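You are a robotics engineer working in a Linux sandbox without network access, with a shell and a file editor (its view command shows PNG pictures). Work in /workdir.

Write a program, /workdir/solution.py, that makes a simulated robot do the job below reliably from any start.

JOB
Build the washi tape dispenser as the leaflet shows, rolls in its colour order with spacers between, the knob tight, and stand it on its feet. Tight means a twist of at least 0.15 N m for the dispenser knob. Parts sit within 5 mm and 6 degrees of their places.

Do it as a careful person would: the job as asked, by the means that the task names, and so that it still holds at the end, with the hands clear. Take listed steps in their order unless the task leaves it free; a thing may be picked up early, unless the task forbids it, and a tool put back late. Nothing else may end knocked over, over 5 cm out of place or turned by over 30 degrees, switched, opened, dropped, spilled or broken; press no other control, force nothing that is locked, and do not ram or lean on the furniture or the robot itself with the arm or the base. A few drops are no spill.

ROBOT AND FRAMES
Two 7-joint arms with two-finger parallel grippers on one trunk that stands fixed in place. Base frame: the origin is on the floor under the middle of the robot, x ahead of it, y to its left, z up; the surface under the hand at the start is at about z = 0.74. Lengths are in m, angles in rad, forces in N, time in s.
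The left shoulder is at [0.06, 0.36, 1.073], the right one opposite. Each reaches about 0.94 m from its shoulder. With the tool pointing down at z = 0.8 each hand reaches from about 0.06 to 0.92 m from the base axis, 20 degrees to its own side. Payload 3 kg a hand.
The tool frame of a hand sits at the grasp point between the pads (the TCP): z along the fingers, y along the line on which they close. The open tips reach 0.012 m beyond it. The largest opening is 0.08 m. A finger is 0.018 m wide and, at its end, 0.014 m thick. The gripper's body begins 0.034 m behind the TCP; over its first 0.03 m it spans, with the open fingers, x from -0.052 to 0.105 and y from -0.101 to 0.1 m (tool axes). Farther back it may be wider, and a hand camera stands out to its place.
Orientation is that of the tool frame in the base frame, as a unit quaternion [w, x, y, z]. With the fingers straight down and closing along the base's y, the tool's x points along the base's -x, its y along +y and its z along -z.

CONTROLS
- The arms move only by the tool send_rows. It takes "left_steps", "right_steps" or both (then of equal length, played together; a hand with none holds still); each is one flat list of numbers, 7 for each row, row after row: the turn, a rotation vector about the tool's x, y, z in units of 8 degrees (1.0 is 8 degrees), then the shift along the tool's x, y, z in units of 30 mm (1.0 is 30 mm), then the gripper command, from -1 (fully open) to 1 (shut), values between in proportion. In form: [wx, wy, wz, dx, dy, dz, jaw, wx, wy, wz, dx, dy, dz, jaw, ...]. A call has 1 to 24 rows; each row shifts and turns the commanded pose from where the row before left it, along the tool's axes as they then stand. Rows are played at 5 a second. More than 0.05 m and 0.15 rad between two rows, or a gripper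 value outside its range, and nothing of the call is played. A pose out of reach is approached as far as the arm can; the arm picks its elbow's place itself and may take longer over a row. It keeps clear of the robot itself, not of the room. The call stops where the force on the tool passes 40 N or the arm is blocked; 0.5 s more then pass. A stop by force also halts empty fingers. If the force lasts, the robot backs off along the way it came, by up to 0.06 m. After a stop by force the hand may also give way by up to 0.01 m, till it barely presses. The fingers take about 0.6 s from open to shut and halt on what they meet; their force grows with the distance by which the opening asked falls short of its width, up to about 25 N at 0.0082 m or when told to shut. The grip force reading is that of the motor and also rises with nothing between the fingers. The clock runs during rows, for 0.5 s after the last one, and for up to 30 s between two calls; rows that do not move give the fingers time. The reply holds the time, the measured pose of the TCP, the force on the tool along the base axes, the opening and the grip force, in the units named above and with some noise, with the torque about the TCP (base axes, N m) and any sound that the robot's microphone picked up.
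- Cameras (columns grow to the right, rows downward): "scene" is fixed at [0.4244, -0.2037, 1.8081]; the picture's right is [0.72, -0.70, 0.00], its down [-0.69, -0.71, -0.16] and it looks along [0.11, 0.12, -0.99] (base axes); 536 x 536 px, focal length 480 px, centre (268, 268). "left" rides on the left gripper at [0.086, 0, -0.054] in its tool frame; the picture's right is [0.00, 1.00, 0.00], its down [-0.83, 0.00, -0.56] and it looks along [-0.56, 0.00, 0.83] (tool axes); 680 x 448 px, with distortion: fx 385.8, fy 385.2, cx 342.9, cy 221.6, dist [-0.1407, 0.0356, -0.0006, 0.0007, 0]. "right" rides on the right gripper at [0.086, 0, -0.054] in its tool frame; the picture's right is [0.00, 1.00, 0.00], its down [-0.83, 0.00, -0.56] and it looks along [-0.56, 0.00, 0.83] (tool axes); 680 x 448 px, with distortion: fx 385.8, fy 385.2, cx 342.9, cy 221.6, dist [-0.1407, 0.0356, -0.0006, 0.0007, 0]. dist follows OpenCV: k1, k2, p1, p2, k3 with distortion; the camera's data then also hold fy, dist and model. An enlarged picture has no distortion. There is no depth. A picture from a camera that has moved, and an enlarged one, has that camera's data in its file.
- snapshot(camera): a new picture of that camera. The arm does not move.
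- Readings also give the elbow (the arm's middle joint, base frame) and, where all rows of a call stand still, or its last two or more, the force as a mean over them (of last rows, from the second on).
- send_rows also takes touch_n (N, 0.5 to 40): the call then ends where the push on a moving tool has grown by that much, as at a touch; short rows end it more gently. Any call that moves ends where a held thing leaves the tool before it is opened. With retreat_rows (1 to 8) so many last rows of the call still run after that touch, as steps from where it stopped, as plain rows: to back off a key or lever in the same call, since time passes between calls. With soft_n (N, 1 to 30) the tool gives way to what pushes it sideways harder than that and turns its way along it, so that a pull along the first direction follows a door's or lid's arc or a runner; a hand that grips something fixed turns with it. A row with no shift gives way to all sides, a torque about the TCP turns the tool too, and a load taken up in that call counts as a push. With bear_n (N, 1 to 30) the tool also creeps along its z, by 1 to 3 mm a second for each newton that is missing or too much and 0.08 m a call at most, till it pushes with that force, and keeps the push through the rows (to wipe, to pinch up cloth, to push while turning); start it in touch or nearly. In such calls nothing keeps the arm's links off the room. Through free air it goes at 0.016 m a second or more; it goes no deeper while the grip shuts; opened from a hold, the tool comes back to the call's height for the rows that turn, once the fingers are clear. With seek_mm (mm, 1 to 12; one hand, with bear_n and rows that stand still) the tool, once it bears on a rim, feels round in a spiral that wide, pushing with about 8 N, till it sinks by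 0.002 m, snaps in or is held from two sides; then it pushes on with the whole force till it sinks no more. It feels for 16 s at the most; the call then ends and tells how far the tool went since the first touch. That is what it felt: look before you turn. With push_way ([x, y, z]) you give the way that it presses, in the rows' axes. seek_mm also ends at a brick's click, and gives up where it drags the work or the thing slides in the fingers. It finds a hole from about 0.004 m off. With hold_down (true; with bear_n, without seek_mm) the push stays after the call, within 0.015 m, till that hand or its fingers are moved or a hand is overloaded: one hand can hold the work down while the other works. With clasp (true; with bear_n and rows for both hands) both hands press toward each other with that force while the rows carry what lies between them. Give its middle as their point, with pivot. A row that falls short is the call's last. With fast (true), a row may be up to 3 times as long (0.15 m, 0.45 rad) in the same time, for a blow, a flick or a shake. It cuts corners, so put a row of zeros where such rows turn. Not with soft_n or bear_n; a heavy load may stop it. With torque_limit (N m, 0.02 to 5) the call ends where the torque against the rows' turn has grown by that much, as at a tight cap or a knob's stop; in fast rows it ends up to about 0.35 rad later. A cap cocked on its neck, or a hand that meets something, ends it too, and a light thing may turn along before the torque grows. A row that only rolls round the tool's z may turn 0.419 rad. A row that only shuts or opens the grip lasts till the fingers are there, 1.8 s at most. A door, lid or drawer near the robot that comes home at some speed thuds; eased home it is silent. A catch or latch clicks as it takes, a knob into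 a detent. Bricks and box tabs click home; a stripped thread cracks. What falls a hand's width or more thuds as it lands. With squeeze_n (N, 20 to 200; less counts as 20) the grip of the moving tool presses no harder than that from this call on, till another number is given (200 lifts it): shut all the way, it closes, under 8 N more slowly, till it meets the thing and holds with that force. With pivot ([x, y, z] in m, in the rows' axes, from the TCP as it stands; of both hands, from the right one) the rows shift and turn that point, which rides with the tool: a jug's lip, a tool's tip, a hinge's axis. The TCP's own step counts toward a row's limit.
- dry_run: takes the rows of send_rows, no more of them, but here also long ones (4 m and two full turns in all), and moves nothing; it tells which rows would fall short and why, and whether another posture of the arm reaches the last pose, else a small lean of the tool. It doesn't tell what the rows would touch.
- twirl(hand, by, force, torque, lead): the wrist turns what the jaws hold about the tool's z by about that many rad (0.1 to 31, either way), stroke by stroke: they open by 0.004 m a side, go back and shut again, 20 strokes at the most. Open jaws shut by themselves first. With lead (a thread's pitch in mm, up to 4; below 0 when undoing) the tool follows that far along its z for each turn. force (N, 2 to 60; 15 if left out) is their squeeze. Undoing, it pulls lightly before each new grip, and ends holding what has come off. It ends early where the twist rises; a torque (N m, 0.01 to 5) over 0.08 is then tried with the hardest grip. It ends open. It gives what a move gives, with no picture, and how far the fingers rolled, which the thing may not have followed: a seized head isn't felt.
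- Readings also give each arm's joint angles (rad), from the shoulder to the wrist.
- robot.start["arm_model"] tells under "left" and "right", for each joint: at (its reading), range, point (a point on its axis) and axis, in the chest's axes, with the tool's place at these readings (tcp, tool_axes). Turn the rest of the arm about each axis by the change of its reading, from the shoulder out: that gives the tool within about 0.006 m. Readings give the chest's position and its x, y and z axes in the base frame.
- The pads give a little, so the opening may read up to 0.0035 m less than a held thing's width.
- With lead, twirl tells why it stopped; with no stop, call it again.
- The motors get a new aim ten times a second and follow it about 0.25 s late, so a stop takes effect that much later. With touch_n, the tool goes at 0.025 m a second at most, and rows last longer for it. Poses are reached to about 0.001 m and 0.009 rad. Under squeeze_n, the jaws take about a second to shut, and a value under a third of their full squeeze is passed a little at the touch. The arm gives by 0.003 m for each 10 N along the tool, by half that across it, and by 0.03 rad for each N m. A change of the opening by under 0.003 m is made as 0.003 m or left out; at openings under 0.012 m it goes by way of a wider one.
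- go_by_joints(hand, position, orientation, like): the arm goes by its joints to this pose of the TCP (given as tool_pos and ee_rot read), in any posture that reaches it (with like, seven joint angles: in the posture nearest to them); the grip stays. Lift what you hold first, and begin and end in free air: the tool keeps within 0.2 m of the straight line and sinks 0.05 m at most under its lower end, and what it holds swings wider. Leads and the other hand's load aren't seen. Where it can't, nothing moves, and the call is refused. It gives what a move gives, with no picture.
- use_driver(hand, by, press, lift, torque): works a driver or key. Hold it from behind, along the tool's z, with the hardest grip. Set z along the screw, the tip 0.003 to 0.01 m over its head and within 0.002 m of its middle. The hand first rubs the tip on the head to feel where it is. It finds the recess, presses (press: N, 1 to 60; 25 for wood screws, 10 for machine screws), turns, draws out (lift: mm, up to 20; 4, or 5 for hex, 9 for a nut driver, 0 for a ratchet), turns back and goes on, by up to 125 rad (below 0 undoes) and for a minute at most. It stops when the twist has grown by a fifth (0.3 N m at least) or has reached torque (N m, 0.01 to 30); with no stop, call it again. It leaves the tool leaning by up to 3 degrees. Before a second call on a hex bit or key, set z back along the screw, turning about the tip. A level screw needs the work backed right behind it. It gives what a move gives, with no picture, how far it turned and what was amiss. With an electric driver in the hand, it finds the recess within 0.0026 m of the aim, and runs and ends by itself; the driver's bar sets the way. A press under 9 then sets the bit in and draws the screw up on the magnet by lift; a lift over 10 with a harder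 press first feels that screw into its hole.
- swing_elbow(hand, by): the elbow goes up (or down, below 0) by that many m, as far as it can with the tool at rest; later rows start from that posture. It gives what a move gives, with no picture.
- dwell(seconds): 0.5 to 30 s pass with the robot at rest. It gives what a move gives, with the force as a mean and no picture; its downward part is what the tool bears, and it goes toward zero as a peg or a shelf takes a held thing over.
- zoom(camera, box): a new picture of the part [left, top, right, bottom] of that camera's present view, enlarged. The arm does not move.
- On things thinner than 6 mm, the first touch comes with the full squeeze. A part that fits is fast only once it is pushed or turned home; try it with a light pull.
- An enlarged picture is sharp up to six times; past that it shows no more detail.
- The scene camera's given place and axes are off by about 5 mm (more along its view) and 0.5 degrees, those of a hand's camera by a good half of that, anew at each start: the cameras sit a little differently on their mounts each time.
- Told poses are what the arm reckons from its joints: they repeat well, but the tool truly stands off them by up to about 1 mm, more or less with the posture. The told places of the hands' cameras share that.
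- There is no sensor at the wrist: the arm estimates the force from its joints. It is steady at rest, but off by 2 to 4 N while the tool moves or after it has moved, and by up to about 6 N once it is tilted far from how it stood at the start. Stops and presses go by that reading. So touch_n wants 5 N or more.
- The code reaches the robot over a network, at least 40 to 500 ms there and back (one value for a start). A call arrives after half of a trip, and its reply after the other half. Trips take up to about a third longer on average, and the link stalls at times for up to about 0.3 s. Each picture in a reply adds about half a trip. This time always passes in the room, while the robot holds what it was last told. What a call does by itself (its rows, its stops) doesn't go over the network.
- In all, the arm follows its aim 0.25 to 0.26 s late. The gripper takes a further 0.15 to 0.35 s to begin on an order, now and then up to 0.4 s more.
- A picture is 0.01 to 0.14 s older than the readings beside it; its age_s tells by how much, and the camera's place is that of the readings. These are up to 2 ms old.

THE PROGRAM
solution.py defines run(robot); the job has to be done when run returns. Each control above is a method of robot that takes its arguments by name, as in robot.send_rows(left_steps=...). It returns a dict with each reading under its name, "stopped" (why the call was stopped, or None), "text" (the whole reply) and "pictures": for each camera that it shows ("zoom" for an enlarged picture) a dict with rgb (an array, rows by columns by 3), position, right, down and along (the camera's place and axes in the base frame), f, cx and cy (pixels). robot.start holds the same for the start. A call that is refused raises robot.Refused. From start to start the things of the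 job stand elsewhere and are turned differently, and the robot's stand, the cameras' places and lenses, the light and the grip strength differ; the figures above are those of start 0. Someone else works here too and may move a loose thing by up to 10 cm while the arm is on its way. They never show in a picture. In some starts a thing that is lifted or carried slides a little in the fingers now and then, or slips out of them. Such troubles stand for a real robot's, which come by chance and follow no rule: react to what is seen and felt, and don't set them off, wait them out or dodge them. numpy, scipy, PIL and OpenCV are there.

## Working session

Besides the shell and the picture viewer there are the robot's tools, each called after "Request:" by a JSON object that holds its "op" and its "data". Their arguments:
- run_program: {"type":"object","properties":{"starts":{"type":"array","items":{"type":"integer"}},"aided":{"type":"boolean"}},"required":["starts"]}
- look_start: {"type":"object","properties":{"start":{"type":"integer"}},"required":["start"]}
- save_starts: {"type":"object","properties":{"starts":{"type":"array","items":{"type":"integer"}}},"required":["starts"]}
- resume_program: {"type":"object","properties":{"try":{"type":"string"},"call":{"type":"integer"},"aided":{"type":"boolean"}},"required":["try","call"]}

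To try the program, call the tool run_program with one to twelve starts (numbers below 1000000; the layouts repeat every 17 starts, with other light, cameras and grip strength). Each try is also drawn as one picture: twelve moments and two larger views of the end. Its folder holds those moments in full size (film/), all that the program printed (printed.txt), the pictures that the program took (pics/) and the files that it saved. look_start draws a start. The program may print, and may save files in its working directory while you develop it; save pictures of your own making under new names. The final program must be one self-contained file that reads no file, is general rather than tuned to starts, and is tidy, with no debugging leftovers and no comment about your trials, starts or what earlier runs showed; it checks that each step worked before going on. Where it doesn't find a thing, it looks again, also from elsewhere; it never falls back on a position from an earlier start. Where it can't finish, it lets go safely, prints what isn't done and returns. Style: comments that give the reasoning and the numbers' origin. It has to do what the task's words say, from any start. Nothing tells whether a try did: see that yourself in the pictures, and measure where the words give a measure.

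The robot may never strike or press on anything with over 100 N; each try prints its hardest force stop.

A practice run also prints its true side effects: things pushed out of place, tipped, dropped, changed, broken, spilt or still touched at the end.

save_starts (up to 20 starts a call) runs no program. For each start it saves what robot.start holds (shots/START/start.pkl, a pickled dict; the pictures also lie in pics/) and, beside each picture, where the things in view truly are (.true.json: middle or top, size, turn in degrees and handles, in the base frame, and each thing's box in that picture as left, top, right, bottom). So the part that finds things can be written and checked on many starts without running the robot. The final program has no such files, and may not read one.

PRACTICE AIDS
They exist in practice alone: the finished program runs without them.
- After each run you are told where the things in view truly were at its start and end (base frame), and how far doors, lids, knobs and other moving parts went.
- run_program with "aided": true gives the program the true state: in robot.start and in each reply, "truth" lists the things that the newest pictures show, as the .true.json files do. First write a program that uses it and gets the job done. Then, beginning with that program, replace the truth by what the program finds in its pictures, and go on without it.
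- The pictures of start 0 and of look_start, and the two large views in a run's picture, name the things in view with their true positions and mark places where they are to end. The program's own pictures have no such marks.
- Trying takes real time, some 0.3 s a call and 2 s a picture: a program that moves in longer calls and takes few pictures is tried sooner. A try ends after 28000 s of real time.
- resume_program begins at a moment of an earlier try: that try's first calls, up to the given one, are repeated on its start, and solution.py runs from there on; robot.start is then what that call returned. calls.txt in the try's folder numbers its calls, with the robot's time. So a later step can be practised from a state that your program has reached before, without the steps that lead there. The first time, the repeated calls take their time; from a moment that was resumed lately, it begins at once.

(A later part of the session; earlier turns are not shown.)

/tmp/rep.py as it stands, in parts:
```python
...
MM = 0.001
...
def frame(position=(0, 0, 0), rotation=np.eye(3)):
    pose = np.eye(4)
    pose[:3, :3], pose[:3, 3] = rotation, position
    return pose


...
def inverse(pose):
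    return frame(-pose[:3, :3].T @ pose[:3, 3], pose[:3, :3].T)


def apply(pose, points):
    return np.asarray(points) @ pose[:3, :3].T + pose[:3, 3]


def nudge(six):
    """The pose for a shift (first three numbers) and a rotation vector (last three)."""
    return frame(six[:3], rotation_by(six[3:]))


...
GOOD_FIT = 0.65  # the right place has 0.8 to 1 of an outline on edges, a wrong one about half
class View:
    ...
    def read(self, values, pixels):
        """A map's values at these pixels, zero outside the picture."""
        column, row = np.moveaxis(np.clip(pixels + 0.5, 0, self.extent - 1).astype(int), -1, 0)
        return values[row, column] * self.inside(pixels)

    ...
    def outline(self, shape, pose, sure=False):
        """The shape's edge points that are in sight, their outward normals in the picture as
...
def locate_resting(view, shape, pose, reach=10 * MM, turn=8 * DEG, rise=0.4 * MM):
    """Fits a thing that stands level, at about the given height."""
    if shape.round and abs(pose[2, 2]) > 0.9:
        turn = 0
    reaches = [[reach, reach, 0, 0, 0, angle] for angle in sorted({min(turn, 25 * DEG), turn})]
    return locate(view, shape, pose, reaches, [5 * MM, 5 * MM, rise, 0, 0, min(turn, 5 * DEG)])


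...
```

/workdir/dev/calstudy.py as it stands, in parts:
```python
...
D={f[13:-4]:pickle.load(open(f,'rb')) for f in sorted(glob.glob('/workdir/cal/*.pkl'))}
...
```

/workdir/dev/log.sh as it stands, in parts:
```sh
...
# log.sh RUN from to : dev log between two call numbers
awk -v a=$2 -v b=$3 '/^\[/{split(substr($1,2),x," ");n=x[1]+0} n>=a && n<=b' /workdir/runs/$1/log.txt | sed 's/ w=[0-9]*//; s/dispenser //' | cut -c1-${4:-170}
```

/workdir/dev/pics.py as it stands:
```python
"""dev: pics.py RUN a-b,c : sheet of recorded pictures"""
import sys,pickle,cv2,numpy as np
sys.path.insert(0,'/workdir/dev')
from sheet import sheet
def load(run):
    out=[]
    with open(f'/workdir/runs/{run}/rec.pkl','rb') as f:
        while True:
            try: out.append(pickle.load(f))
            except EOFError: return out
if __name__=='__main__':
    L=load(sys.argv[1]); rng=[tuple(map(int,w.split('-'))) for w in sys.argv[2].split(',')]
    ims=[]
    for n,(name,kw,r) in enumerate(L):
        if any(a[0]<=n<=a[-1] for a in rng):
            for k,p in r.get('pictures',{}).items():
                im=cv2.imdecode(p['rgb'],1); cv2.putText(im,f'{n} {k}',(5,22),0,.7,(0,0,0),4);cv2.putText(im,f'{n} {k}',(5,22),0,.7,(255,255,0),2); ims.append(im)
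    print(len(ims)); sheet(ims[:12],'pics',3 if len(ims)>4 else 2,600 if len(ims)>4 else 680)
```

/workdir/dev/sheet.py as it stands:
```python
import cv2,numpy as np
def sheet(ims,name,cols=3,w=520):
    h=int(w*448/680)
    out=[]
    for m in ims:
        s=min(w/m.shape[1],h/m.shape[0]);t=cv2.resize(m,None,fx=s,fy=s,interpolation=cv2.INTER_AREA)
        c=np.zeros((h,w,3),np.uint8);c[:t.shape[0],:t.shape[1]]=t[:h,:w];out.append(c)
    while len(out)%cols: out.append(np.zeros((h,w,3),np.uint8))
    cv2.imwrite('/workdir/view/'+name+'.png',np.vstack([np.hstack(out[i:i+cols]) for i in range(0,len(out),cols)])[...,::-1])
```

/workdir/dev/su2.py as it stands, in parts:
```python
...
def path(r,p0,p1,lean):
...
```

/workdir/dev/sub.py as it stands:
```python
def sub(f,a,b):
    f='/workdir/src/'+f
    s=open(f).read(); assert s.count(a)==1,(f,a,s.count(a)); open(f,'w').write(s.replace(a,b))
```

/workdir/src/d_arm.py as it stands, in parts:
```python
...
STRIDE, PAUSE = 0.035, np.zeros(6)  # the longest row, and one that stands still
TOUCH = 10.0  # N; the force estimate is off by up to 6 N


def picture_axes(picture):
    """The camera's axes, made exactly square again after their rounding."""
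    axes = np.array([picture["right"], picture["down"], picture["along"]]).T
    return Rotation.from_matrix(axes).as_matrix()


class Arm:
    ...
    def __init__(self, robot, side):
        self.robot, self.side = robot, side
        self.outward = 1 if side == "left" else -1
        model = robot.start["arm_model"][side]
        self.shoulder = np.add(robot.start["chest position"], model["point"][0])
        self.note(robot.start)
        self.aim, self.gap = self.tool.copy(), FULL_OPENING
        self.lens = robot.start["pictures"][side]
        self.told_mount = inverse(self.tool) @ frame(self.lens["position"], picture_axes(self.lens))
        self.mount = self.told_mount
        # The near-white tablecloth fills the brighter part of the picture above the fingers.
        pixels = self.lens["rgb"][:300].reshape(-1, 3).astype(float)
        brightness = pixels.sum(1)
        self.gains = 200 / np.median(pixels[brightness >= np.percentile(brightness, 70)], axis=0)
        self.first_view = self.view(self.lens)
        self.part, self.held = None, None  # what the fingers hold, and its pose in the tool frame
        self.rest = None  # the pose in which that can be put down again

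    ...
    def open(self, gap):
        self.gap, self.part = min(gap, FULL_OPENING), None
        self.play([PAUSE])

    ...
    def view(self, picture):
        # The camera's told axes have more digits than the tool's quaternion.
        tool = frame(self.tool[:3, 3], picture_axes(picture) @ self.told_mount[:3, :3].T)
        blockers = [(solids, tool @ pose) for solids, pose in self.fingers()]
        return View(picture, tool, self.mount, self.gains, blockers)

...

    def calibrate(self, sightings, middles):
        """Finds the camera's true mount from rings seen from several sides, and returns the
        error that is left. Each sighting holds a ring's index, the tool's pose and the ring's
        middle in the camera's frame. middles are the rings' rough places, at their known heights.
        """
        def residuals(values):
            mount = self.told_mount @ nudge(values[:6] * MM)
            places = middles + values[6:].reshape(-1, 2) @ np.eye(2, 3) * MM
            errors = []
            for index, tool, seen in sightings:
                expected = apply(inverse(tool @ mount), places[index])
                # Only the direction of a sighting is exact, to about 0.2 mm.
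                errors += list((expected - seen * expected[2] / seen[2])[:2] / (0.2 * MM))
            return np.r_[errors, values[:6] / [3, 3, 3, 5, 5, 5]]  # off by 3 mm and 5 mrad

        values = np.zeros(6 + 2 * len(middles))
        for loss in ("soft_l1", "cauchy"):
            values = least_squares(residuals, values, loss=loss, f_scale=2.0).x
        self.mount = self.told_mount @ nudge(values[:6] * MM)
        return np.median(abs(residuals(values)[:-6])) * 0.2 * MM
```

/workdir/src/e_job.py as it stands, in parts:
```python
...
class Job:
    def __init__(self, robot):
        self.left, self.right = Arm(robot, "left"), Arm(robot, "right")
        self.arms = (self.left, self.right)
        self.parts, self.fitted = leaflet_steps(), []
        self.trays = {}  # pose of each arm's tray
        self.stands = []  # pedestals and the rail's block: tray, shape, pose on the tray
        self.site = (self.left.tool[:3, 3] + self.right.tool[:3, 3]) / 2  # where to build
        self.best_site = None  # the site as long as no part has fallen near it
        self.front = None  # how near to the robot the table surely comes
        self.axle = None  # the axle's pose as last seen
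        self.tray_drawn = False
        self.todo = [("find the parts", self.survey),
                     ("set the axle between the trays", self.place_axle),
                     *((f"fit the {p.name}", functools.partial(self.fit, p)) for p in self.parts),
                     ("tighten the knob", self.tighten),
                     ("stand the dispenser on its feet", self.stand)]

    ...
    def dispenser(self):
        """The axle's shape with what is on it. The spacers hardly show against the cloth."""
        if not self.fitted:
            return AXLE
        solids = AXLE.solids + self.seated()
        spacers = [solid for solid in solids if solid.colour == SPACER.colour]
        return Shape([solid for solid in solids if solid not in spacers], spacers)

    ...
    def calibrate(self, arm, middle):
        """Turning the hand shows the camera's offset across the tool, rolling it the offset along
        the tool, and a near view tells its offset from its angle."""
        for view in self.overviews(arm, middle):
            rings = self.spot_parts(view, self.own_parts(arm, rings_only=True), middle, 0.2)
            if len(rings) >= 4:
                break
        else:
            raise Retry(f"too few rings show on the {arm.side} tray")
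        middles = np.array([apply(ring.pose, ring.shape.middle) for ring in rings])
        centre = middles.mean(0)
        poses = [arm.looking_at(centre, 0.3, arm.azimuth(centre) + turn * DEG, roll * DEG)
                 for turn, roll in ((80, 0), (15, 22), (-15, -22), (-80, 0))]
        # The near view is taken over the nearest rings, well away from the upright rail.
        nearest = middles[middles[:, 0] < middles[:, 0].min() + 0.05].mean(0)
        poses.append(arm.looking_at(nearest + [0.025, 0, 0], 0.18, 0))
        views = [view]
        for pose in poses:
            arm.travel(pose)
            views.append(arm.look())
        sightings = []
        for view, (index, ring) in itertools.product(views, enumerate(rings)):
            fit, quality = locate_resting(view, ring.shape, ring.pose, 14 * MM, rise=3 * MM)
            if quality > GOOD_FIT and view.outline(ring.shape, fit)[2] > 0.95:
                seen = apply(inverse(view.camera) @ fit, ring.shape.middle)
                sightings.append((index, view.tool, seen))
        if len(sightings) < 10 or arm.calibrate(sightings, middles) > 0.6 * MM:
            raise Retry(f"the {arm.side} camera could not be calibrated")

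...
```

```bash
cd /workdir && awk '/plan_grasp knob/{f=1} f' runs/024_start107/log.txt | sed 's/ w=[0-9]*//; s/dispenser //' | cut -c1-170 | head -24; cat dev/trace.py; for r in runs/023_start* runs/024_start*; do awk '/plan_grasp knob/{f=1} f' $r/log.txt | grep -m1 -B3 "lower left" | grep -E "correct|lower" | sed 's/ w=[0-9]*//' | tr '\n' ' '; echo; done
```

```text
[259 t=412] plan_grasp knob [844.  171.2 744. ] yaw 0.0 tilt 0.0 left gap 0.0460 turn 0 (0, 0, 0) clear [17.0685 13.9555]
      fit look_again q=0.99 c=1.00 moved [-0.4  0.3  0. ]
[264 t=418] close left True 0.0291 F 0.8
      fit measure_held q=0.75 c=1.00 moved [-0.7  0.3  0.7]
[266 t=422] measure_held [ 1.4 -0.1 -0.2] axis [-7.3  0. ] true knob d=[-1.6  0.4  0.3] yaw -110.0 tilt 0
      fit see_axle q=0.95 c=1.00 moved [ 0.5  0.1 -0. ]
[266 t=422] see_axle True [713.4  -3.5 740. ] yaw -4.5 tilt 0.0 true axle d=[0.8 0.5 0. ] yaw -94.0 tilt 0
      fit close_up q=0.92 c=1.00 moved [-0.3 -0.2  0. ]
[267 t=422] close_up [713.2  -3.7 740. ] yaw -4.5 tilt 0.0
      fit measure_held q=0.81 c=0.97 moved [0.  0.  0.1]
[269 t=424] measure_held [ 1.4 -0.1 -0.3] axis [-7.1 -0. ] true knob d=[-1.   1.2  0.8] yaw -110.0 tilt 0
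[276 t=430] correct err [ 0.3   0.46 -0.71]
   ! 277 ["stopped in row 6 (left hand): the force on the tool changed by as much as was asked; the commanded pose now lies on the row's line, as far along as the tool go
[277 t=432] lower left 5.2 F -0.8
Trying again to fit the knob: the knob missed the stud.
      fit measure_held q=0.84 c=1.00 moved [-0.  -0.1 -0.1]
[280 t=435] measure_held [ 1.4 -0.2 -0.2] axis [-7.5 -0. ] true knob d=[-1.6  1.1  0.1] yaw -110.0 tilt 0
      fit see_axle q=0.00 c=0.47 moved [ 8.2 -5.8 -1. ]
[280 t=435] see_axle False [713.4  -3.5 740. ] yaw -4.5 tilt 0.0 true tape rail d=[  3.8  18.5 -35. ] yaw -82.0 tilt 0
   ! 281 ['stopped in row 14 (left hand): the force on the tool passed its limit at 40 N (the readings are from after the stop); the commanded pose is now the measured on
Trying again to fit the knob: the arm was stopped on its way.
      fit measure_held q=0.85 c=0.97 moved [-0.5  0.3  3.5]
[284 t=455] measure_held [ 1.5 -0.1 -3.8] axis [-8.9  0.2] true knob d=[-1.1  1.3  0.3] yaw -107.0 tilt 1
      fit see_axle q=0.00 c=0.44 moved [  5.5 -10.4  -1.3]
"""dev: trace.py RUN a-b side : per call summary"""
import sys,numpy as np
sys.path.insert(0,'/workdir/dev')
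from pics import load
np.set_printoptions(precision=3,suppress=True,linewidth=200)
L=load(sys.argv[1]);a,b=map(int,sys.argv[2].split('-'));s=sys.argv[3] if len(sys.argv)>3 else 'left'
want=sys.argv[4].split(',') if len(sys.argv)>4 else ['axle','knob']
for n,(name,kw,r) in enumerate(L):
    if a<=n<=b:
        st=np.array(kw.get(s+'_steps',[])).reshape(-1,7)
        d=f"{len(st)}r sh{(st[:,3:6].sum(0)*30).round(1)} t{(st[:,:3].sum(0)*8).round(0)} j{st[-1,6]:.2f}" if len(st) else ''
        o={k:v for k,v in kw.items() if 'steps' not in k and k!='box'}
        tr=' '.join(f"{t['name'].split()[-1]}{(np.array(t['centre'])*1e3).round(1)}y{t['yaw']}t{t['tilt']}" for t in r.get('truth') or [] if any(w in t['name'] for w in want)) if name!='send_rows' else ''
        if s+'_tool_pos' not in r: print(n,name,tr); continue
        print(n,f"{r.get('clock',0):.0f}",name[:4],d,o or '','p',(np.array(r[s+'_tool_pos'])*1e3).round(1),'F',r[s+'_ft_force'],'M',r[s+'_moment'],'op',r[s+'_opening'],r[s+'_finger_force'],'STOP' if r.get('stopped') else '',tr)
[252 t=403] correct err [0.58 0.55 0.54] [253 t=405] lower left 1.1 F 2.9 
[250 t=430] correct err [-0.11  0.05 -1.19] [251 t=432] lower left 2.5 F 5.4 
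[250 t=388] correct err [ 0.38 -0.04 -0.06] [251 t=390] lower left 1.2 F 4.4 
[244 t=434] correct err [ 0.7  -0.17 -0.28] [245 t=436] lower left 0.8 F 0.4 
[244 t=413] correct err [-0.07  0.18 -0.28] [245 t=415] lower left 1.2 F 2.2 
[249 t=416] correct err [-0.1   0.22 -0.75] [250 t=418] lower left 1.3 F 2.9 
[261 t=420] correct err [ 0.15 -0.27 -0.29] [262 t=422] lower left 1.4 F 4.6 
[239 t=390] correct err [ 0.1  -0.07 -0.44] [240 t=391] lower left 1.1 F 2.8 
[247 t=399] correct err [ 0.04  0.02 -0.15] [248 t=401] lower left 0.3 F -0.9 
[253 t=403] correct err [ 0.02  0.8  -0.25] [254 t=405] lower left 0.8 F 1.0 
[247 t=390] correct err [0.31 0.03 0.81] [248 t=392] lower left -0.3 F -2.9 
[253 t=510] correct err [ 0.25 -0.01 -0.54] [254 t=512] lower left 1.7 F 2.3 
[251 t=435] correct err [-0.11 -0.18  0.2 ] [252 t=437] lower left 0.2 F 0.5 
[256 t=442] correct err [0.44 0.12 0.22] [257 t=444] lower left 0.3 F 2.9 
[276 t=430] correct err [ 0.3   0.46 -0.71] [277 t=432] lower left 5.2 F -0.8 
[243 t=389] correct err [ 0.12 -0.89  0.61] [244 t=391] lower left 0.3 F 3.9 
[246 t=394] correct err [ 0.14 -0.31  0.09] [247 t=396] lower left 1.2 F 0.0 
[243 t=478] correct err [-0.01  0.31  0.68] [244 t=480] lower left 6.4 F 1.3 
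```

```bash
cd /workdir && python dev/trace.py 024_start107 268-281 left | cut -c1-220; python dev/trace.py 024_start112 243-246 left | cut -c1-220;  python dev/trace.py 024_start108 242-247 left | cut -c1-220; python - <<'E'
import sys; sys.path.insert(0,'dev')
from pics import load
L=load('024_start107'); print(L[277][2]['text'][:900]); L=load('024_start108'); print(L[244][2]['text'][:600])
E
```

```text
268 424 send 3r sh[33.6  0.1 30.1] t[ 0. -0. -0.] j1.00  p [714.6  -4.1 893.6] F [0.8, -1.7, 2.2] M [0.24, 0.12, -0.08] op 0.0291 21.0  
269 zoom axle[700.  -5. 808.]y-94.0t0 knob[715.  -5. 887.]y-110.0t0
270 426 send 1r sh[-0.  -0.   0.1] t[ 0.  0. -0.] j1.00  p [714.7  -4.  893.1] F [1.3, -1.4, 2.1] M [0.22, 0.15, -0.08] op 0.0291 21.1  
271 426 send 1r sh[ 0.6 -0.3  0.1] t[0. 0. 0.] j1.00  p [714.2  -3.4 892.4] F [1.0, -0.8, 1.8] M [0.13, 0.13, -0.12] op 0.0291 20.8  
272 427 send 1r sh[ 0.  -0.3 -0.2] t[0. 0. 0.] j1.00  p [714.1  -3.7 892.3] F [1.1, -0.8, 1.6] M [0.15, 0.12, -0.14] op 0.0291 21.1  
273 428 send 1r sh[ 0.  -0.2 -0.3] t[0. 0. 0.] j1.00  p [713.2  -4.4 893.6] F [1.0, -0.4, 1.9] M [0.07, 0.16, -0.16] op 0.0291 20.9  
274 429 send 1r sh[-0.1  0.2  0.2] t[0. 0. 0.] j1.00  p [713.1  -4.4 893.4] F [0.9, -0.3, 1.9] M [0.06, 0.15, -0.18] op 0.0291 20.6  
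275 430 send 1r sh[-0.1  0.2  0.2] t[0. 0. 0.] j1.00  p [714.   -3.6 893.1] F [1.1, -0.3, 1.6] M [-0.01, 0.13, -0.19] op 0.0291 21.3  
276 430 send 1r sh[ 0.  -0.1  0.1] t[0. 0. 0.] j1.00  p [714.1  -3.5 892.1] F [0.8, -1.2, 2.0] M [0.07, 0.09, -0.12] op 0.0291 20.7  
277 432 send 6r sh[1.  0.  7.9] t[0. 0. 0.] j1.00 {'touch_n': 10.0} p [714.1  -3.6 889.3] F [0.5, -1.1, -0.8] M [0.09, 0.0, -0.1] op 0.0291 21.4 STOP 
278 434 send 3r sh[ -5.1  -0.  -40.4] t[0. 0. 0.] j1.00  p [714.1  -3.9 930.6] F [0.1, -0.3, -2.4] M [-0.01, -0.12, -0.06] op 0.0291 20.9  
279 435 send 5r sh[-29.8   0.8   8. ] t[-0. -0. -0.] j1.00  p [741.1 -18.1 927. ] F [1.3, -0.5, 0.7] M [-0.04, 0.08, -0.02] op 0.0291 21.1  
280 snapshot axle[729. -20. 848.]y-95.0t0 knob[742. -19. 921.]y-110.0t0
281 451 send 14r sh[ -5.6 214.3 134.3] t[ -2.  -0. -15.] j1.00  p [847.4 171.2 886.9] F [-0.7, 3.1, 1.0] M [-0.21, -0.09, -0.16] op 0.029 21.1 STOP 
243 478 send 1r sh[ 0.1 -0.4  0.4] t[0. 0. 0.] j1.00  p [680.6  -7.8 890.4] F [0.0, -0.2, 2.4] M [-0.02, 0.03, 0.19] op 0.0293 20.7  
244 480 send 6r sh[0.2 0.  8. ] t[0. 0. 0.] j1.00 {'touch_n': 10.0} p [680.7  -8.8 888.8] F [0.2, -0.2, 1.3] M [0.03, 0.08, 0.18] op 0.029 19.8 STOP 
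245 482 send 3r sh[ -1.2  -0.1 -41.2] t[0. 0. 0.] j1.00  p [680.2  -8.  930.1] F [-1.1, 0.0, -1.1] M [0.15, -0.15, 0.11] op 0.029 20.2  
246 483 send 3r sh[-28.5   1.5   8.3] t[-0. -0. -0.] j1.00  p [706.2 -22.1 922.7] F [-2.2, -1.1, 0.9] M [0.14, -0.17, 0.18] op 0.029 20.8  
242 387 send 1r sh[-0.1  0.2 -0.1] t[0. 0. 0.] j1.00  p [ 604.3 -109.3  894. ] F [1.4, 0.8, 0.5] M [0.05, 0.36, 0.09] op 0.0293 17.1  
243 389 send 1r sh[-0.1 -0.1  0.2] t[0. 0. 0.] j1.00  p [ 604.4 -110.7  893.8] F [0.9, 1.8, 0.6] M [-0.02, 0.29, 0.12] op 0.0293 17.7  
244 391 send 6r sh[0. 0. 8.] t[0. 0. 0.] j1.00 {'touch_n': 10.0} p [ 604.5 -110.8  886.1] F [-1.3, 0.8, 3.9] M [-0.16, 0.24, 0.21] op 0.0293 17.6  
245 392 send 1r sh[0. 0. 0.] t[0. 0. 0.] j-0.10  p [ 605.2 -109.9  885. ] F [0.5, 1.6, 2.5] M [-0.16, 0.21, 0.22] op 0.0443 0.1  
246 394 send 7r sh[ 19.5  -6.9 -49.7] t[ -0.   0. -26.] j-0.10  p [ 584.7 -105.2  935.7] F [-0.4, 0.7, 1.4] M [-0.08, 0.15, 0.06] op 0.0443 0.0  
247 zoom axle[ 592. -109.  808.]y-106.0t0 knob[ 605. -110.  880.]y-109.0t0
clock: 432.4
left_tool_pos: [0.7141, -0.0036, 0.8893]
left_ee_rot: [0.061, 0.25, 0.966, -0.016]
left_ft_force: [0.5, -1.1, -0.8]
left_moment: [0.09, 0.0, -0.1]
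left_opening: 0.0291
left_finger_force: 21.4
left_joint angles: [0.431, 0.761, 0.098, 1.447, -0.093, 0.812, 0.051]
left_elbow: [0.3089, 0.2372, 1.245]
right_tool_pos: [0.6835, -0.3536, 0.9508]
right_ee_rot: [0.0, -0.005, 1.0, 0.002]
right_ft_force: [-0.5, -0.2, 1.3]
right_moment: [-0.03, 0.04, 0.13]
right_opening: 0.0702
right_finger_force: 0.0
right_joint angles: [0.246, 0.368, -0.255, 1.906, 0.124, 0.881, -0.082]
right_elbow: [0.248, -0.3339, 1.339]
left joints allow a turn about the tool's z of: [4.014, -2.443]
chest position: [-0.0001, -0.0003, 1.0731]
chest axes: [[1.0, 0.0, 0.0], [0.0, 1.0, 0.0], [0.0, 0.0, 1.0]]
stopped in row 6 (left hand): the force on the tool changed by as much as was asked; the commanded pose now lies 
clock: 391.3
left_tool_pos: [0.6045, -0.1108, 0.8861]
left_ee_rot: [0.0, 0.351, 0.936, -0.005]
left_ft_force: [-1.3, 0.8, 3.9]
left_moment: [-0.16, 0.24, 0.21]
left_opening: 0.0293
left_finger_force: 17.6
left_joint angles: [0.585, 0.738, 0.161, 1.47, -0.122, 0.941, 0.059]
left_elbow: [0.28, 0.198, 1.252]
right_tool_pos: [0.5749, -0.4601, 0.9504]
right_ee_rot: [0.001, 0.094, 0.996, 0.002]
right_ft_force: [-1.4, -0.5, -0.8]
right_moment: [0.12, -0.06, -0.26]
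right_opening: 0.0702
right_finger_force: 0.0
right_joint angles: [0.674, 0.148, -0.871, 2.286, 0.173, 0.764, -0.127]
right_elbow: [0.1769
```

```bash
cd /workdir && cat dev/strokes.py dev/tight_test.py; for s in 101 104 108 110; do echo == $s; grep -E "stroke|undo|TEST" runs/024_start$s/log.txt | sed 's/ w=[0-9]*//; s/dispenser //' | grep -v "fit stroke" | cut -c1-200 | tail -9; done
```

```text
"""dev: strokes.py RUN... : one line for each turning stroke"""
import sys,numpy as np
sys.path.insert(0,'/workdir/dev')
from pics import load
for run in sys.argv[1:]:
    L=load(run); print(run)
    for n,(name,kw,r) in enumerate(L):
        st=np.array(kw.get('left_steps',[])).reshape(-1,7)
        if len(st)==12 and st[-1,6]==1 and abs(st[:,3:6]).sum()==0 and st[0,2]>0:
            k=n-1
            while 'squeeze_n' not in L[k][1]: k-=1
            z=[f"{L[j][2]['left_tool_pos'][2]*1e3:.1f}/{L[j][2]['left_ft_force'][2]:.0f}" for j in range(k,n+1)]
            j=n
            while j<len(L)-1 and L[j][0]=='send_rows': j+=1
            t={t['name'].split()[-1]:t for t in L[j][2].get('truth') or []}
            print(' ',n,f"{st[:,2].sum()*8:.0f}deg grip {r['left_finger_force']}",' '.join(z),'Mz',r['left_moment'][2],'|',*(f"{w} {t[w]['yaw']}" for w in('axle','side','knob') if w in t),'z',t['knob']['centre'][2] if 'knob' in t else '')


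# ---- dev: does tipping loosen the knob?  Tips, lets go, grips again, tips back, then tries to undo.
def _delta(arm, tag):
    arm.look()
    y = {t["name"].split()[-1]: (t["yaw"], t["tilt"], t["centre"]) for t in _R[0].truth}
    print(f"T {tag}: knob-axle {(y['knob'][0] - y['axle'][0]) % 360 if 'knob' in y and 'axle' in y else None} side-axle {(y['side'][0] - y['axle'][0]) % 360 if 'side' in y and 'axle' in y else None} axle {y.get('axle')}")
def _stand(self):
    self.place_axle(12 * DEG)
    arm = self.use(self.left)
    self.inspect_axle(arm, bearing(self.axle[:3, 0])); _delta(arm, "before")
    heading = bearing(-self.axle[:3, 1])
    grasp = frame(self.axle[:3, 3] + UP * 143.5 * MM, pointing_down(heading, 52 * DEG))
    arm.gap = 0.05
    arm.travel(grasp @ frame([0, 0, -0.04])); arm.feel(grasp, 5 * MM); arm.close(KNOB_WIDTH, 200)
    held = inverse(grasp) @ self.axle
    end = np.array([max(self.site[0], self.front + 0.09), self.middle_of_gap(), TABLE])
    swivel = wrap(arm.azimuth(end) - 120 * DEG - heading)
    poses = [self.tipped(share, swivel, end) for share in np.linspace(0, 1, 25)]
    def go(poses): arm.play([row for a, b in zip(poses, poses[1:]) for row in arm.rows(a @ inverse(held), b @ inverse(held), 0.02)])
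    go(poses)
    r = _R[0].dwell(seconds=0.5); print("T down: F", r["left_ft_force"], "M", r["left_moment"])
    back = poses[::-1]
    for k in range(0, 24, 4):
        go(back[k:k + 5]); r = _R[0].dwell(seconds=0.5); print("  back F", r["left_ft_force"], "M", r["left_moment"])
    arm.open(0.05); arm.move(arm.aim @ frame([0, 0, -0.05])); arm.rise()
    self.inspect_axle(arm, bearing(self.axle[:3, 0])); _delta(arm, "after")
    arm.gap = KNOB_WIDTH + 0.012
    grasp = self.turning_grasp(arm, heading_of(arm.aim))
    arm.move(raised(grasp, 0.025)); arm.feel(grasp, 5 * MM)
    for press in (8, 12, 16, 20, 25):
        along, p = self.stroke(arm, press, -25 * DEG); _delta(arm, f"undo {p:.0f} N along {np.degrees(along):.0f}")
Job.stand = _stand
== 101
T undo 12 N along 23: knob-axle 336.0 side-axle 0.0 axle (-66.0, 0, [0.601, 0.092, 0.808])
[382 t=683] stroke (12, -0.4363323129985824) (np.float64(0.28575518884123197), 12.299999999999999) q7 -0.288 [607.4  95.2 740. ] yaw 39.2 tilt 0.0 true knob d=[ 0.4 -0.8  3. ] yaw -65.0 tilt 1
T undo 12 N along 16: knob-axle 346.0 side-axle 0.0 axle (-51.0, 1, [0.598, 0.085, 0.808])
[390 t=695] stroke (16, -0.4363323129985824) (np.float64(0.00447059729682131), 14.0) q7 -0.29 [608.   95.1 740. ] yaw 38.9 tilt 0.0 true knob d=[1.  0.1 3. ] yaw -41.0 tilt 0
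T undo 14 N along 0: knob-axle 9.0 side-axle 359.0 axle (-50.0, 0, [0.599, 0.086, 0.808])
[398 t=705] stroke (20, -0.4363323129985824) (np.float64(0.008788911094780083), 25.1) q7 -0.281 [608.1  95.3 740. ] yaw 39.4 tilt 0.0 true knob d=[0.1 0.3 3. ] yaw -16.0 tilt 0
T undo 25 N along 1: knob-axle 34.0 side-axle 0.0 axle (-50.0, 0, [0.6, 0.086, 0.808])
[406 t=714] stroke (25, -0.4363323129985824) (np.float64(0.01871245683938172), 0) q7 -0.644 [609.7  92.6 740. ] yaw 38.4 tilt 0.0 true knob d=[-0.3 -0.4  3. ] yaw -13.0 tilt 0
T undo 0 N along 1: knob-axle 38.0 side-axle 0.0 axle (-51.0, 0, [0.601, 0.084, 0.808])
== 104
T undo 6 N along 17: knob-axle 340.0 side-axle 359.0 axle (-79.0, 0, [0.608, -0.012, 0.808])
[387 t=698] stroke (12, -0.4363323129985824) (np.float64(0.4136952706488195), 11.100000000000001) q7 -0.34 [622.5  -8.8 740. ] yaw 33.4 tilt 0.0 true knob d=[ 0.5 -0.8  3. ] yaw -75.0 tilt 0
T undo 11 N along 24: knob-axle 341.0 side-axle 0.0 axle (-56.0, 0, [0.613, -0.017, 0.808])
[395 t=710] stroke (16, -0.4363323129985824) (np.float64(0.3888647354553134), 15.100000000000001) q7 -0.344 [624.8  -7.2 740. ] yaw 55.7 tilt 0.0 true knob d=[ 0.8 -0.2  3. ] yaw -51.0 tilt 0
T undo 15 N along 22: knob-axle 342.0 side-axle 359.0 axle (-33.0, 0, [0.619, -0.018, 0.808])
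[403 t=723] stroke (20, -0.4363323129985824) (np.float64(0.14552855373361995), 18.6) q7 -0.344 [627.   -7.1 740. ] yaw 64.0 tilt 0.0 true knob d=[-0.  -0.1  3. ] yaw -27.0 tilt 0
T undo 19 N along 8: knob-axle 358.0 side-axle 0.0 axle (-25.0, 0, [0.623, -0.019, 0.808])
[411 t=734] stroke (25, -0.4363323129985824) (np.float64(0.008572728900060334), 24.6) q7 -0.351 [628.   -6.9 740. ] yaw 63.5 tilt 0.0 true knob d=[1.  0.1 3. ] yaw -2.0 tilt 0
T undo 25 N along 0: knob-axle 23.0 side-axle 359.0 axle (-25.0, 0, [0.624, -0.019, 0.808])
== 108
T undo 7 N along 24: knob-axle 346.0 side-axle 359.0 axle (-81.0, 0, [0.593, -0.114, 0.808])
[382 t=639] stroke (12, -0.4363323129985824) (np.float64(0.40988185467526694), 11.8) q7 -0.347 [ 601.5 -111.3  740. ] yaw 31.8 tilt 0.0 true knob d=[-2.5 -2.3  3. ] yaw -71.0 tilt 0
T undo 12 N along 23: knob-axle 347.0 side-axle 0.0 axle (-58.0, 0, [0.594, -0.118, 0.808])
[390 t=649] stroke (16, -0.4363323129985824) (np.float64(0.3695900250893205), 13.1) q7 -0.346 [ 600.3 -111.   740. ] yaw 53.0 tilt 0.0 true knob d=[-1.7 -2.   3. ] yaw -46.0 tilt 0
T undo 13 N along 21: knob-axle 350.0 side-axle 359.0 axle (-36.0, 0, [0.596, -0.121, 0.808])
[398 t=658] stroke (20, -0.4363323129985824) (np.float64(0.031088795520575196), 19.700000000000003) q7 -0.344 [ 598.3 -111.1  740. ] yaw 54.8 tilt 0.0 true knob d=[-2.7 -2.1  3. ] yaw -22.0 tilt 0
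T undo 20 N along 2: knob-axle 13.0 side-axle 0.0 axle (-35.0, 0, [0.595, -0.121, 0.808])
[406 t=668] stroke (25, -0.4363323129985824) (np.float64(0.006156007371777683), 26.0) q7 -0.347 [ 596.5 -110.8  740. ] yaw 54.4 tilt 0.0 true knob d=[-2.5 -1.8  3. ] yaw 4.0 tilt 0
T undo 26 N along 0: knob-axle 39.0 side-axle 0.0 axle (-35.0, 0, [0.593, -0.12, 0.808])
== 110
T undo 9 N along 24: knob-axle 334.0 side-axle 359.0 axle (-76.0, 0, [0.634, -0.061, 0.808])
[386 t=647] stroke (12, -0.4363323129985824) (np.float64(0.4260727069134558), 12.0) q7 -0.342 [644.9 -56.3 740. ] yaw 37.7 tilt 0.0 true knob d=[-1.1 -0.3  3. ] yaw -77.0 tilt 0
T undo 12 N along 24: knob-axle 334.0 side-axle 359.0 axle (-51.0, 0, [0.637, -0.065, 0.808])
[394 t=657] stroke (16, -0.4363323129985824) (np.float64(0.4236711190137372), 14.8) q7 -0.349 [644.1 -55.6 740. ] yaw 62.0 tilt 0.0 true knob d=[-0.9 -0.6  3. ] yaw -53.0 tilt 0
T undo 15 N along 24: knob-axle 334.0 side-axle 359.0 axle (-27.0, 0, [0.641, -0.068, 0.808])
[402 t=667] stroke (20, -0.4363323129985824) (np.float64(0.40913506858437554), 17.900000000000002) q7 -0.347 [643.6 -56.  740. ] yaw 85.4 tilt 0.0 true knob d=[-0.4 -1.   3. ] yaw -28.0 tilt 0
T undo 18 N along 23: knob-axle 336.0 side-axle 359.0 axle (-4.0, 0, [0.645, -0.068, 0.808])
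[410 t=678] stroke (25, -0.4363323129985824) (np.float64(0.027962634930490005), 25.2) q7 -0.342 [642.5 -56.  740. ] yaw 87.0 tilt 0.0 true knob d=[-0.5 -1.   3. ] yaw -4.0 tilt 0
T undo 25 N along 2: knob-axle 359.0 side-axle 0.0 axle (-3.0, 0, [0.645, -0.068, 0.808])
```

```bash
cd /workdir && python dev/strokes.py 024_start101 024_start104 024_start108 024_start110 023_start101 023_start105 023_start109 | cut -c1-150
```

```text
024_start101
  263 280deg grip 24.9 884.9/-2 884.8/9 884.0/12 Mz -0.25 | axle -90.0 side -86.0 knob -26.0 z 0.879
  271 280deg grip 24.7 884.5/-1 884.2/10 883.7/12 Mz -0.22 | axle -90.0 side -87.0 knob 54.0 z 0.879
  279 280deg grip 25.4 884.6/-1 884.1/9 883.1/10 Mz -0.16 | axle -94.0 side -93.0 knob 135.0 z 0.878
  287 280deg grip 25.3 884.6/-2 884.5/11 883.6/13 Mz -0.19 | axle -95.0 side -94.0 knob -145.0 z 0.877
  295 280deg grip 24.4 884.9/-1 884.7/12 883.6/12 Mz -0.2 | axle -98.0 side -98.0 knob -66.0 z 0.876
  303 280deg grip 24.5 885.0/0 884.8/12 883.5/9 Mz -0.08 | axle -101.0 side -101.0 knob 15.0 z 0.876
  311 280deg grip 25.1 885.0/0 884.4/11 883.4/8 Mz -0.13 | axle -104.0 side -105.0 knob 96.0 z 0.875
  319 280deg grip 25.2 884.3/-2 883.6/10 882.9/8 Mz -0.25 | axle -169.0 side -169.0 knob 175.0 z 0.874
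  326 30deg grip 25.2 884.3/-0 883.3/23 880.4/16 Mz -0.04 | axle 174.0 side 174.0 knob 149.0 z 0.874
024_start104
  268 280deg grip 21.5 884.6/0 884.4/13 883.1/9 Mz -0.08 | axle -100.0 side -100.0 knob -25.0 z 0.879
  276 280deg grip 22.4 884.4/1 884.3/12 883.3/9 Mz -0.06 | axle -103.0 side -103.0 knob 54.0 z 0.879
  284 280deg grip 22.3 884.6/1 884.6/11 883.6/14 Mz 0.04 | axle -104.0 side -104.0 knob 134.0 z 0.878
  292 280deg grip 22.0 884.8/0 884.7/12 883.2/7 Mz -0.13 | axle -109.0 side -109.0 knob -145.0 z 0.877
  300 280deg grip 22.0 884.6/2 884.5/14 883.2/8 Mz -0.14 | axle -112.0 side -112.0 knob -65.0 z 0.876
  308 280deg grip 21.8 884.0/-1 884.1/10 882.5/10 Mz -0.22 | axle -113.0 side -114.0 knob 15.0 z 0.876
  316 280deg grip 22.4 884.5/-0 884.4/13 882.4/10 Mz -0.03 | axle -115.0 side -115.0 knob 96.0 z 0.875
  324 280deg grip 22.3 884.1/0 884.2/11 882.5/9 Mz -0.01 | axle -175.0 side -175.0 knob 178.0 z 0.874
  331 30deg grip 21.7 884.5/0 884.1/22 883.8/21 Mz 0.15 | axle 170.0 side 169.0 knob 149.0 z 0.874
024_start108
  255 280deg grip 43.3 884.7/1 884.5/10 883.2/9 Mz 0.05 | axle -112.0 side -111.0 knob -29.0 z 0.879
  263 280deg grip 43.5 884.6/2 884.5/14 883.4/13 Mz 0.27 | axle -115.0 side -113.0 knob 51.0 z 0.879
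  271 280deg grip 43.5 884.7/2 884.7/13 883.6/10 Mz 0.12 | axle -120.0 side -119.0 knob 131.0 z 0.878
  279 280deg grip 43.9 884.8/0 884.8/12 883.5/10 Mz 0.06 | axle -129.0 side -128.0 knob -149.0 z 0.877
  287 280deg grip 44.0 884.3/-0 884.3/10 883.3/9 Mz -0.01 | axle -137.0 side -136.0 knob -69.0 z 0.876
  295 280deg grip 43.9 884.5/1 884.4/11 883.3/10 Mz -0.02 | axle -154.0 side -154.0 knob 11.0 z 0.876
  303 280deg grip 44.0 884.7/1 884.8/12 883.8/11 Mz 0.05 | axle -166.0 side -166.0 knob 92.0 z 0.875
  311 280deg grip 44.4 885.0/1 884.8/12 883.7/10 Mz -0.07 | axle 173.0 side 173.0 knob 172.0 z 0.874
  319 280deg grip 43.8 884.0/4 884.0/14 883.7/11 Mz 0.12 | axle -101.0 side -102.0 knob -107.0 z 0.874
  326 30deg grip 44.1 884.7/0 884.5/19 884.0/17 Mz 0.23 | axle -122.0 side -123.0 knob -136.0 z 0.874
024_start110
  258 280deg grip 22.3 884.8/1 884.7/12 883.6/11 Mz 0.1 | axle -100.0 side -100.0 knob -32.0 z 0.879
  266 280deg grip 22.5 883.9/-0 883.9/10 882.8/8 Mz -0.09 | axle -102.0 side -103.0 knob 46.0 z 0.879
  274 280deg grip 22.2 883.5/-1 883.6/9 882.4/8 Mz -0.17 | axle -77.0 side -76.0 knob 164.0 z 0.879
  282 280deg grip 22.5 884.4/-0 883.9/12 882.8/11 Mz -0.15 | axle -68.0 side -67.0 knob -92.0 z 0.877
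  290 280deg grip 22.1 883.7/-0 883.5/10 882.9/9 Mz 0.0 | axle -67.0 side -68.0 knob -12.0 z 0.876
  298 280deg grip 21.5 884.5/-0 884.2/10 883.5/11 Mz -0.34 | axle -67.0 side -67.0 knob 68.0 z 0.876
  306 280deg grip 22.0 884.3/0 884.2/12 882.8/8 Mz -0.1 | axle -68.0 side -69.0 knob 149.0 z 0.875
  314 280deg grip 21.9 884.2/0 884.3/12 882.8/8 Mz -0.09 | axle -120.0 side -120.0 knob -131.0 z 0.874
  323 30deg grip 22.1 884.2/-0 882.0/16 880.7/16 880.6/20 878.1/17 Mz 0.16 | axle -135.0 side -136.0 knob -158.0 z 0.875
  330 30deg grip 22.5 884.9/-0 884.5/20 884.2/19 Mz 0.01 | axle -161.0 side -162.0 knob 172.0 z 0.874
023_start101
  264 280deg grip 25.6 884.5/0 884.3/12 883.6/9 Mz -0.09 | z 
  272 280deg grip 24.7 884.6/-1 884.6/10 883.7/10 Mz -0.25 | z 
  280 280deg grip 24.5 884.6/-2 884.5/10 883.2/9 Mz -0.08 | z 
  288 280deg grip 25.7 884.4/0 884.4/11 883.0/9 Mz -0.18 | z 
  296 280deg grip 25.0 884.3/-1 884.3/11 882.9/9 Mz -0.19 | z 
  304 280deg grip 24.5 884.3/-1 884.3/11 882.7/9 Mz -0.23 | z 
  312 280deg grip 25.1 884.0/-1 884.0/10 882.4/8 Mz -0.05 | z 
  320 280deg grip 25.5 884.1/0 884.2/11 882.3/8 Mz -0.16 | z 
  327 30deg grip 24.9 884.4/-1 882.8/20 880.9/17 Mz -0.06 | z 
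023_start105
  256 280deg grip 33.6 885.0/-0 884.9/11 883.8/10 Mz -0.08 | z 
  264 280deg grip 32.7 885.0/-1 885.0/11 884.1/12 Mz -0.07 | z 
  272 280deg grip 33.3 884.9/-1 884.8/11 884.0/9 Mz -0.06 | z 
  280 280deg grip 32.7 885.0/-1 884.9/9 883.9/10 Mz -0.04 | z 
  288 280deg grip 33.2 884.8/0 884.7/10 883.5/8 Mz -0.12 | z 
  296 280deg grip 33.4 884.7/0 884.8/10 883.7/10 Mz -0.12 | z 
  304 280deg grip 32.8 884.9/0 884.9/11 884.2/10 Mz -0.04 | z 
  312 280deg grip 33.0 885.2/0 885.0/12 884.2/10 Mz -0.03 | z 
  319 30deg grip 33.1 884.4/0 884.3/21 883.9/16 Mz 0.1 | z 
023_start109
  259 280deg grip 31.0 885.0/-2 884.9/10 884.1/8 Mz -0.03 | z 
  267 280deg grip 30.8 884.6/-2 884.4/7 883.6/8 Mz 0.05 | z 
  275 280deg grip 30.4 884.8/-1 884.6/9 884.2/9 Mz 0.07 | z 
  283 280deg grip 31.1 884.9/-2 884.8/8 884.2/9 Mz 0.12 | z 
  291 280deg grip 31.0 884.9/0 884.6/10 883.9/10 Mz -0.01 | z 
  299 280deg grip 31.3 885.2/-1 885.1/12 884.5/9 Mz 0.07 | z 
  307 280deg grip 30.8 884.4/-1 884.3/9 883.6/8 Mz 0.0 | z 
  315 280deg grip 30.2 884.9/2 884.7/12 884.2/8 Mz -0.04 | z 
  322 30deg grip 30.8 885.1/-2 884.5/18 883.7/19 Mz 0.24 | z 
```

```bash
cd /workdir && grep -h -i -E "twist|torque" runs/0*/printed.txt runs/0*/calls.txt 2>/dev/null | sed 's/[0-9.]\+/N/g' | cut -c1-330 | sort | uniq -c | sort -rn | head -12; ls runs | head -30; ls runs/024_start110
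```

```text
     24 STOPPED stopped in row N (left hand): the torque grew by the amount asked; the commanded pose is now the measured one
     19 ['stopped in row N (left hand): the torque grew by the amount asked; the commanded pose is now the measured one']
      3 ['stops so far: N, the hardest at N N', 'stopped in row N (left hand): the torque grew by the amount asked; the commanded pose is now the measured one']
      1 turnN [N N N ] qN -N F [-N -N  N] M [ N -N -N] open N N ['stopped in row N (left hand): the torque grew by the amount asked; the commanded pose is now the measured one'] t N
      1 turnN [N  N N] qN -N F [ N -N  N] M [-N  N  N] open N N ['stopped in row N (left hand): the torque grew by the amount asked; the commanded pose is now the measured one'] t N
002_start3
003_start1
004_start1
005_start1
006_start1
007_start1
008_start1
009_start1
010_start1
011_start2
011_start3
012_start2
012_start3
013_start1
013_start2
013_start4
013_start6
014_start0
014_start1
014_start10
014_start11
014_start12
014_start13
014_start14
014_start16
014_start3
014_start7
014_start8
014_start9
015_start5
calls.txt
film
film.png
log.txt
pics
printed.txt
rec.pkl
solution.py
```

```bash
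cd /workdir && cat dev/sub.py && cat mki.sh
python - <<'E'
import sys; sys.path.insert(0,'/workdir/dev')
from sub import sub
f='/workdir/src/d_arm.py'
sub(f,'''TOUCH = 10.0  # N; the force estimate is off by up to 6 N
''','''TOUCH = 10.0  # N; the force estimate is off by up to 6 N
CAMERA = np.array([86.25, 0, -54.5]) * MM  # its told place on the tool, as the pictures' data have it
''')
sub(f,'''        self.told_mount = inverse(self.tool) @ frame(self.lens["position"], picture_axes(self.lens))
        self.mount = self.told_mount
''','''        self.mount = self.told_mount = frame(CAMERA, self.tool[:3, :3].T @ picture_axes(self.lens))
        # Pictures and readings of the tool disagree by a steady millimetre in the base frame.
        self.bias = self.lens["position"] - apply(self.tool, CAMERA)
''')
sub(f,'''        # The camera's told axes have more digits than the tool's quaternion.
        tool = frame(self.tool[:3, 3], picture_axes(picture) @ self.told_mount[:3, :3].T)
''','''        # The arm drifts by some tenths of a millimetre at rest, so the picture's data go first.
        camera = frame(picture["position"] - self.bias, picture_axes(picture))
        tool = camera @ inverse(self.told_mount)
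''')
s=open(f).read(); i=s.index('    def calibrate(self, sightings, middles):')
s=s[:i]+'''    def calibrate(self, sightings, middles):
        """Finds the camera's true mount from rings seen from several sides, and returns the
        error that is left. Each sighting holds the tool's pose and, by their indices, the rings'
        middles in the camera's frame. middles are the rings' rough places, at their known heights.
        """
        # The mount is off by about 3 mm and 5 mrad, each told pose by 0.3 mm and 1.2 mrad.
        spreads = np.repeat([[3, 5]] + [[0.3, 1.2]] * len(sightings), 3, axis=1) * MM

        def errors(values):
            mount, *slips = map(nudge, values[:spreads.size].reshape(-1, 6) * spreads)
            places = middles + values[spreads.size:].reshape(-1, 2) @ np.eye(2, 3) * MM
            for (tool, rings), slip in zip(sightings, slips):
                expected = apply(inverse(tool @ slip @ self.told_mount @ mount), places)
                for index, seen in rings.items():  # only its direction is exact, to about 0.08 mm
                    yield from (expected[index] - seen * expected[index, 2] / seen[2])[:2]

        def residuals(values):
            return np.r_[np.fromiter(errors(values), float) / (0.08 * MM), values[:spreads.size]]

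        values = np.zeros(spreads.size + 2 * len(middles))
        for loss in ("soft_l1", "cauchy"):
            values = least_squares(residuals, values, loss=loss, f_scale=2.0).x
        self.mount = self.told_mount @ nudge(values[:6] * spreads[0])
        return np.median([abs(error) for error in errors(values)])


'''
open(f,'w').write(s)
f='/workdir/src/e_job.py'
sub(f,'''        sightings = []
        for view, (index, ring) in itertools.product(views, enumerate(rings)):
            fit, quality = locate_resting(view, ring.shape, ring.pose, 14 * MM, rise=3 * MM)
            if quality > GOOD_FIT and view.outline(ring.shape, fit)[2] > 0.95:
                seen = apply(inverse(view.camera) @ fit, ring.shape.middle)
                sightings.append((index, view.tool, seen))
        if len(sightings) < 10 or arm.calibrate(sightings, middles) > 0.6 * MM:
''','''        sightings = [(view.tool, {}) for view in views]
        for view, (_, seen) in zip(views, sightings):
            for index, ring in enumerate(rings):
                fit, quality = locate_resting(view, ring.shape, ring.pose, 14 * MM, rise=3 * MM)
                if quality > GOOD_FIT and view.outline(ring.shape, fit)[2] > 0.95:
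                    seen[index] = apply(inverse(view.camera) @ fit, ring.shape.middle)
        if min(len(seen) for _, seen in sightings) < 2 or arm.calibrate(sightings, middles) > 0.2 * MM:
''')
E
python - <<'E'
import sys; sys.path.insert(0,'/workdir/dev')
from calstudy import *
import collections
print([min(collections.Counter(s[4] for s in d['cal'][side]['sightings']).values()) for d in D.values() for side in('left','right')])
print([len(collections.Counter(s[4] for s in d['cal'][side]['sightings'])) for d in D.values() for side in('left','right')])
E
```

```text
def sub(f,a,b):
    f='/workdir/src/'+f
    s=open(f).read(); assert s.count(a)==1,(f,a,s.count(a)); open(f,'w').write(s.replace(a,b))
#!/bin/bash
# mki.sh "python lines" [try call]: dev build with injected drops
cd /workdir; ./mk.sh $2 $3 >/dev/null; cat dev/inject.py >> solution.py; echo -e "$1" >> solution.py
python -c "import ast;ast.parse(open('solution.py').read())" && wc -l solution.py
[4, 4, 4, 4, 4, 4, 4, 4, 4, 4, 5, 4, 4, 4, 4, 4, 4, 4, 4, 4, 4, 4, 4, 4, 4, 4, 4, 4, 4, 4, 4, 4, 4, 4, 4, 4]
[6, 6, 6, 6, 6, 6, 6, 6, 6, 6, 6, 6, 6, 6, 6, 6, 6, 6, 6, 6, 6, 6, 6, 6, 6, 6, 6, 6, 6, 6, 6, 6, 6, 6, 6, 6]Traceback (most recent call last):
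  File "<stdin>", line 4, in <module>
  File "/workdir/dev/sub.py", line 3, in sub
    s=open(f).read(); assert s.count(a)==1,(f,a,s.count(a)); open(f,'w').write(s.replace(a,b))
      ~~~~^^^
FileNotFoundError: [Errno 2] No such file or directory: '/workdir/src//workdir/src/d_arm.py'
```

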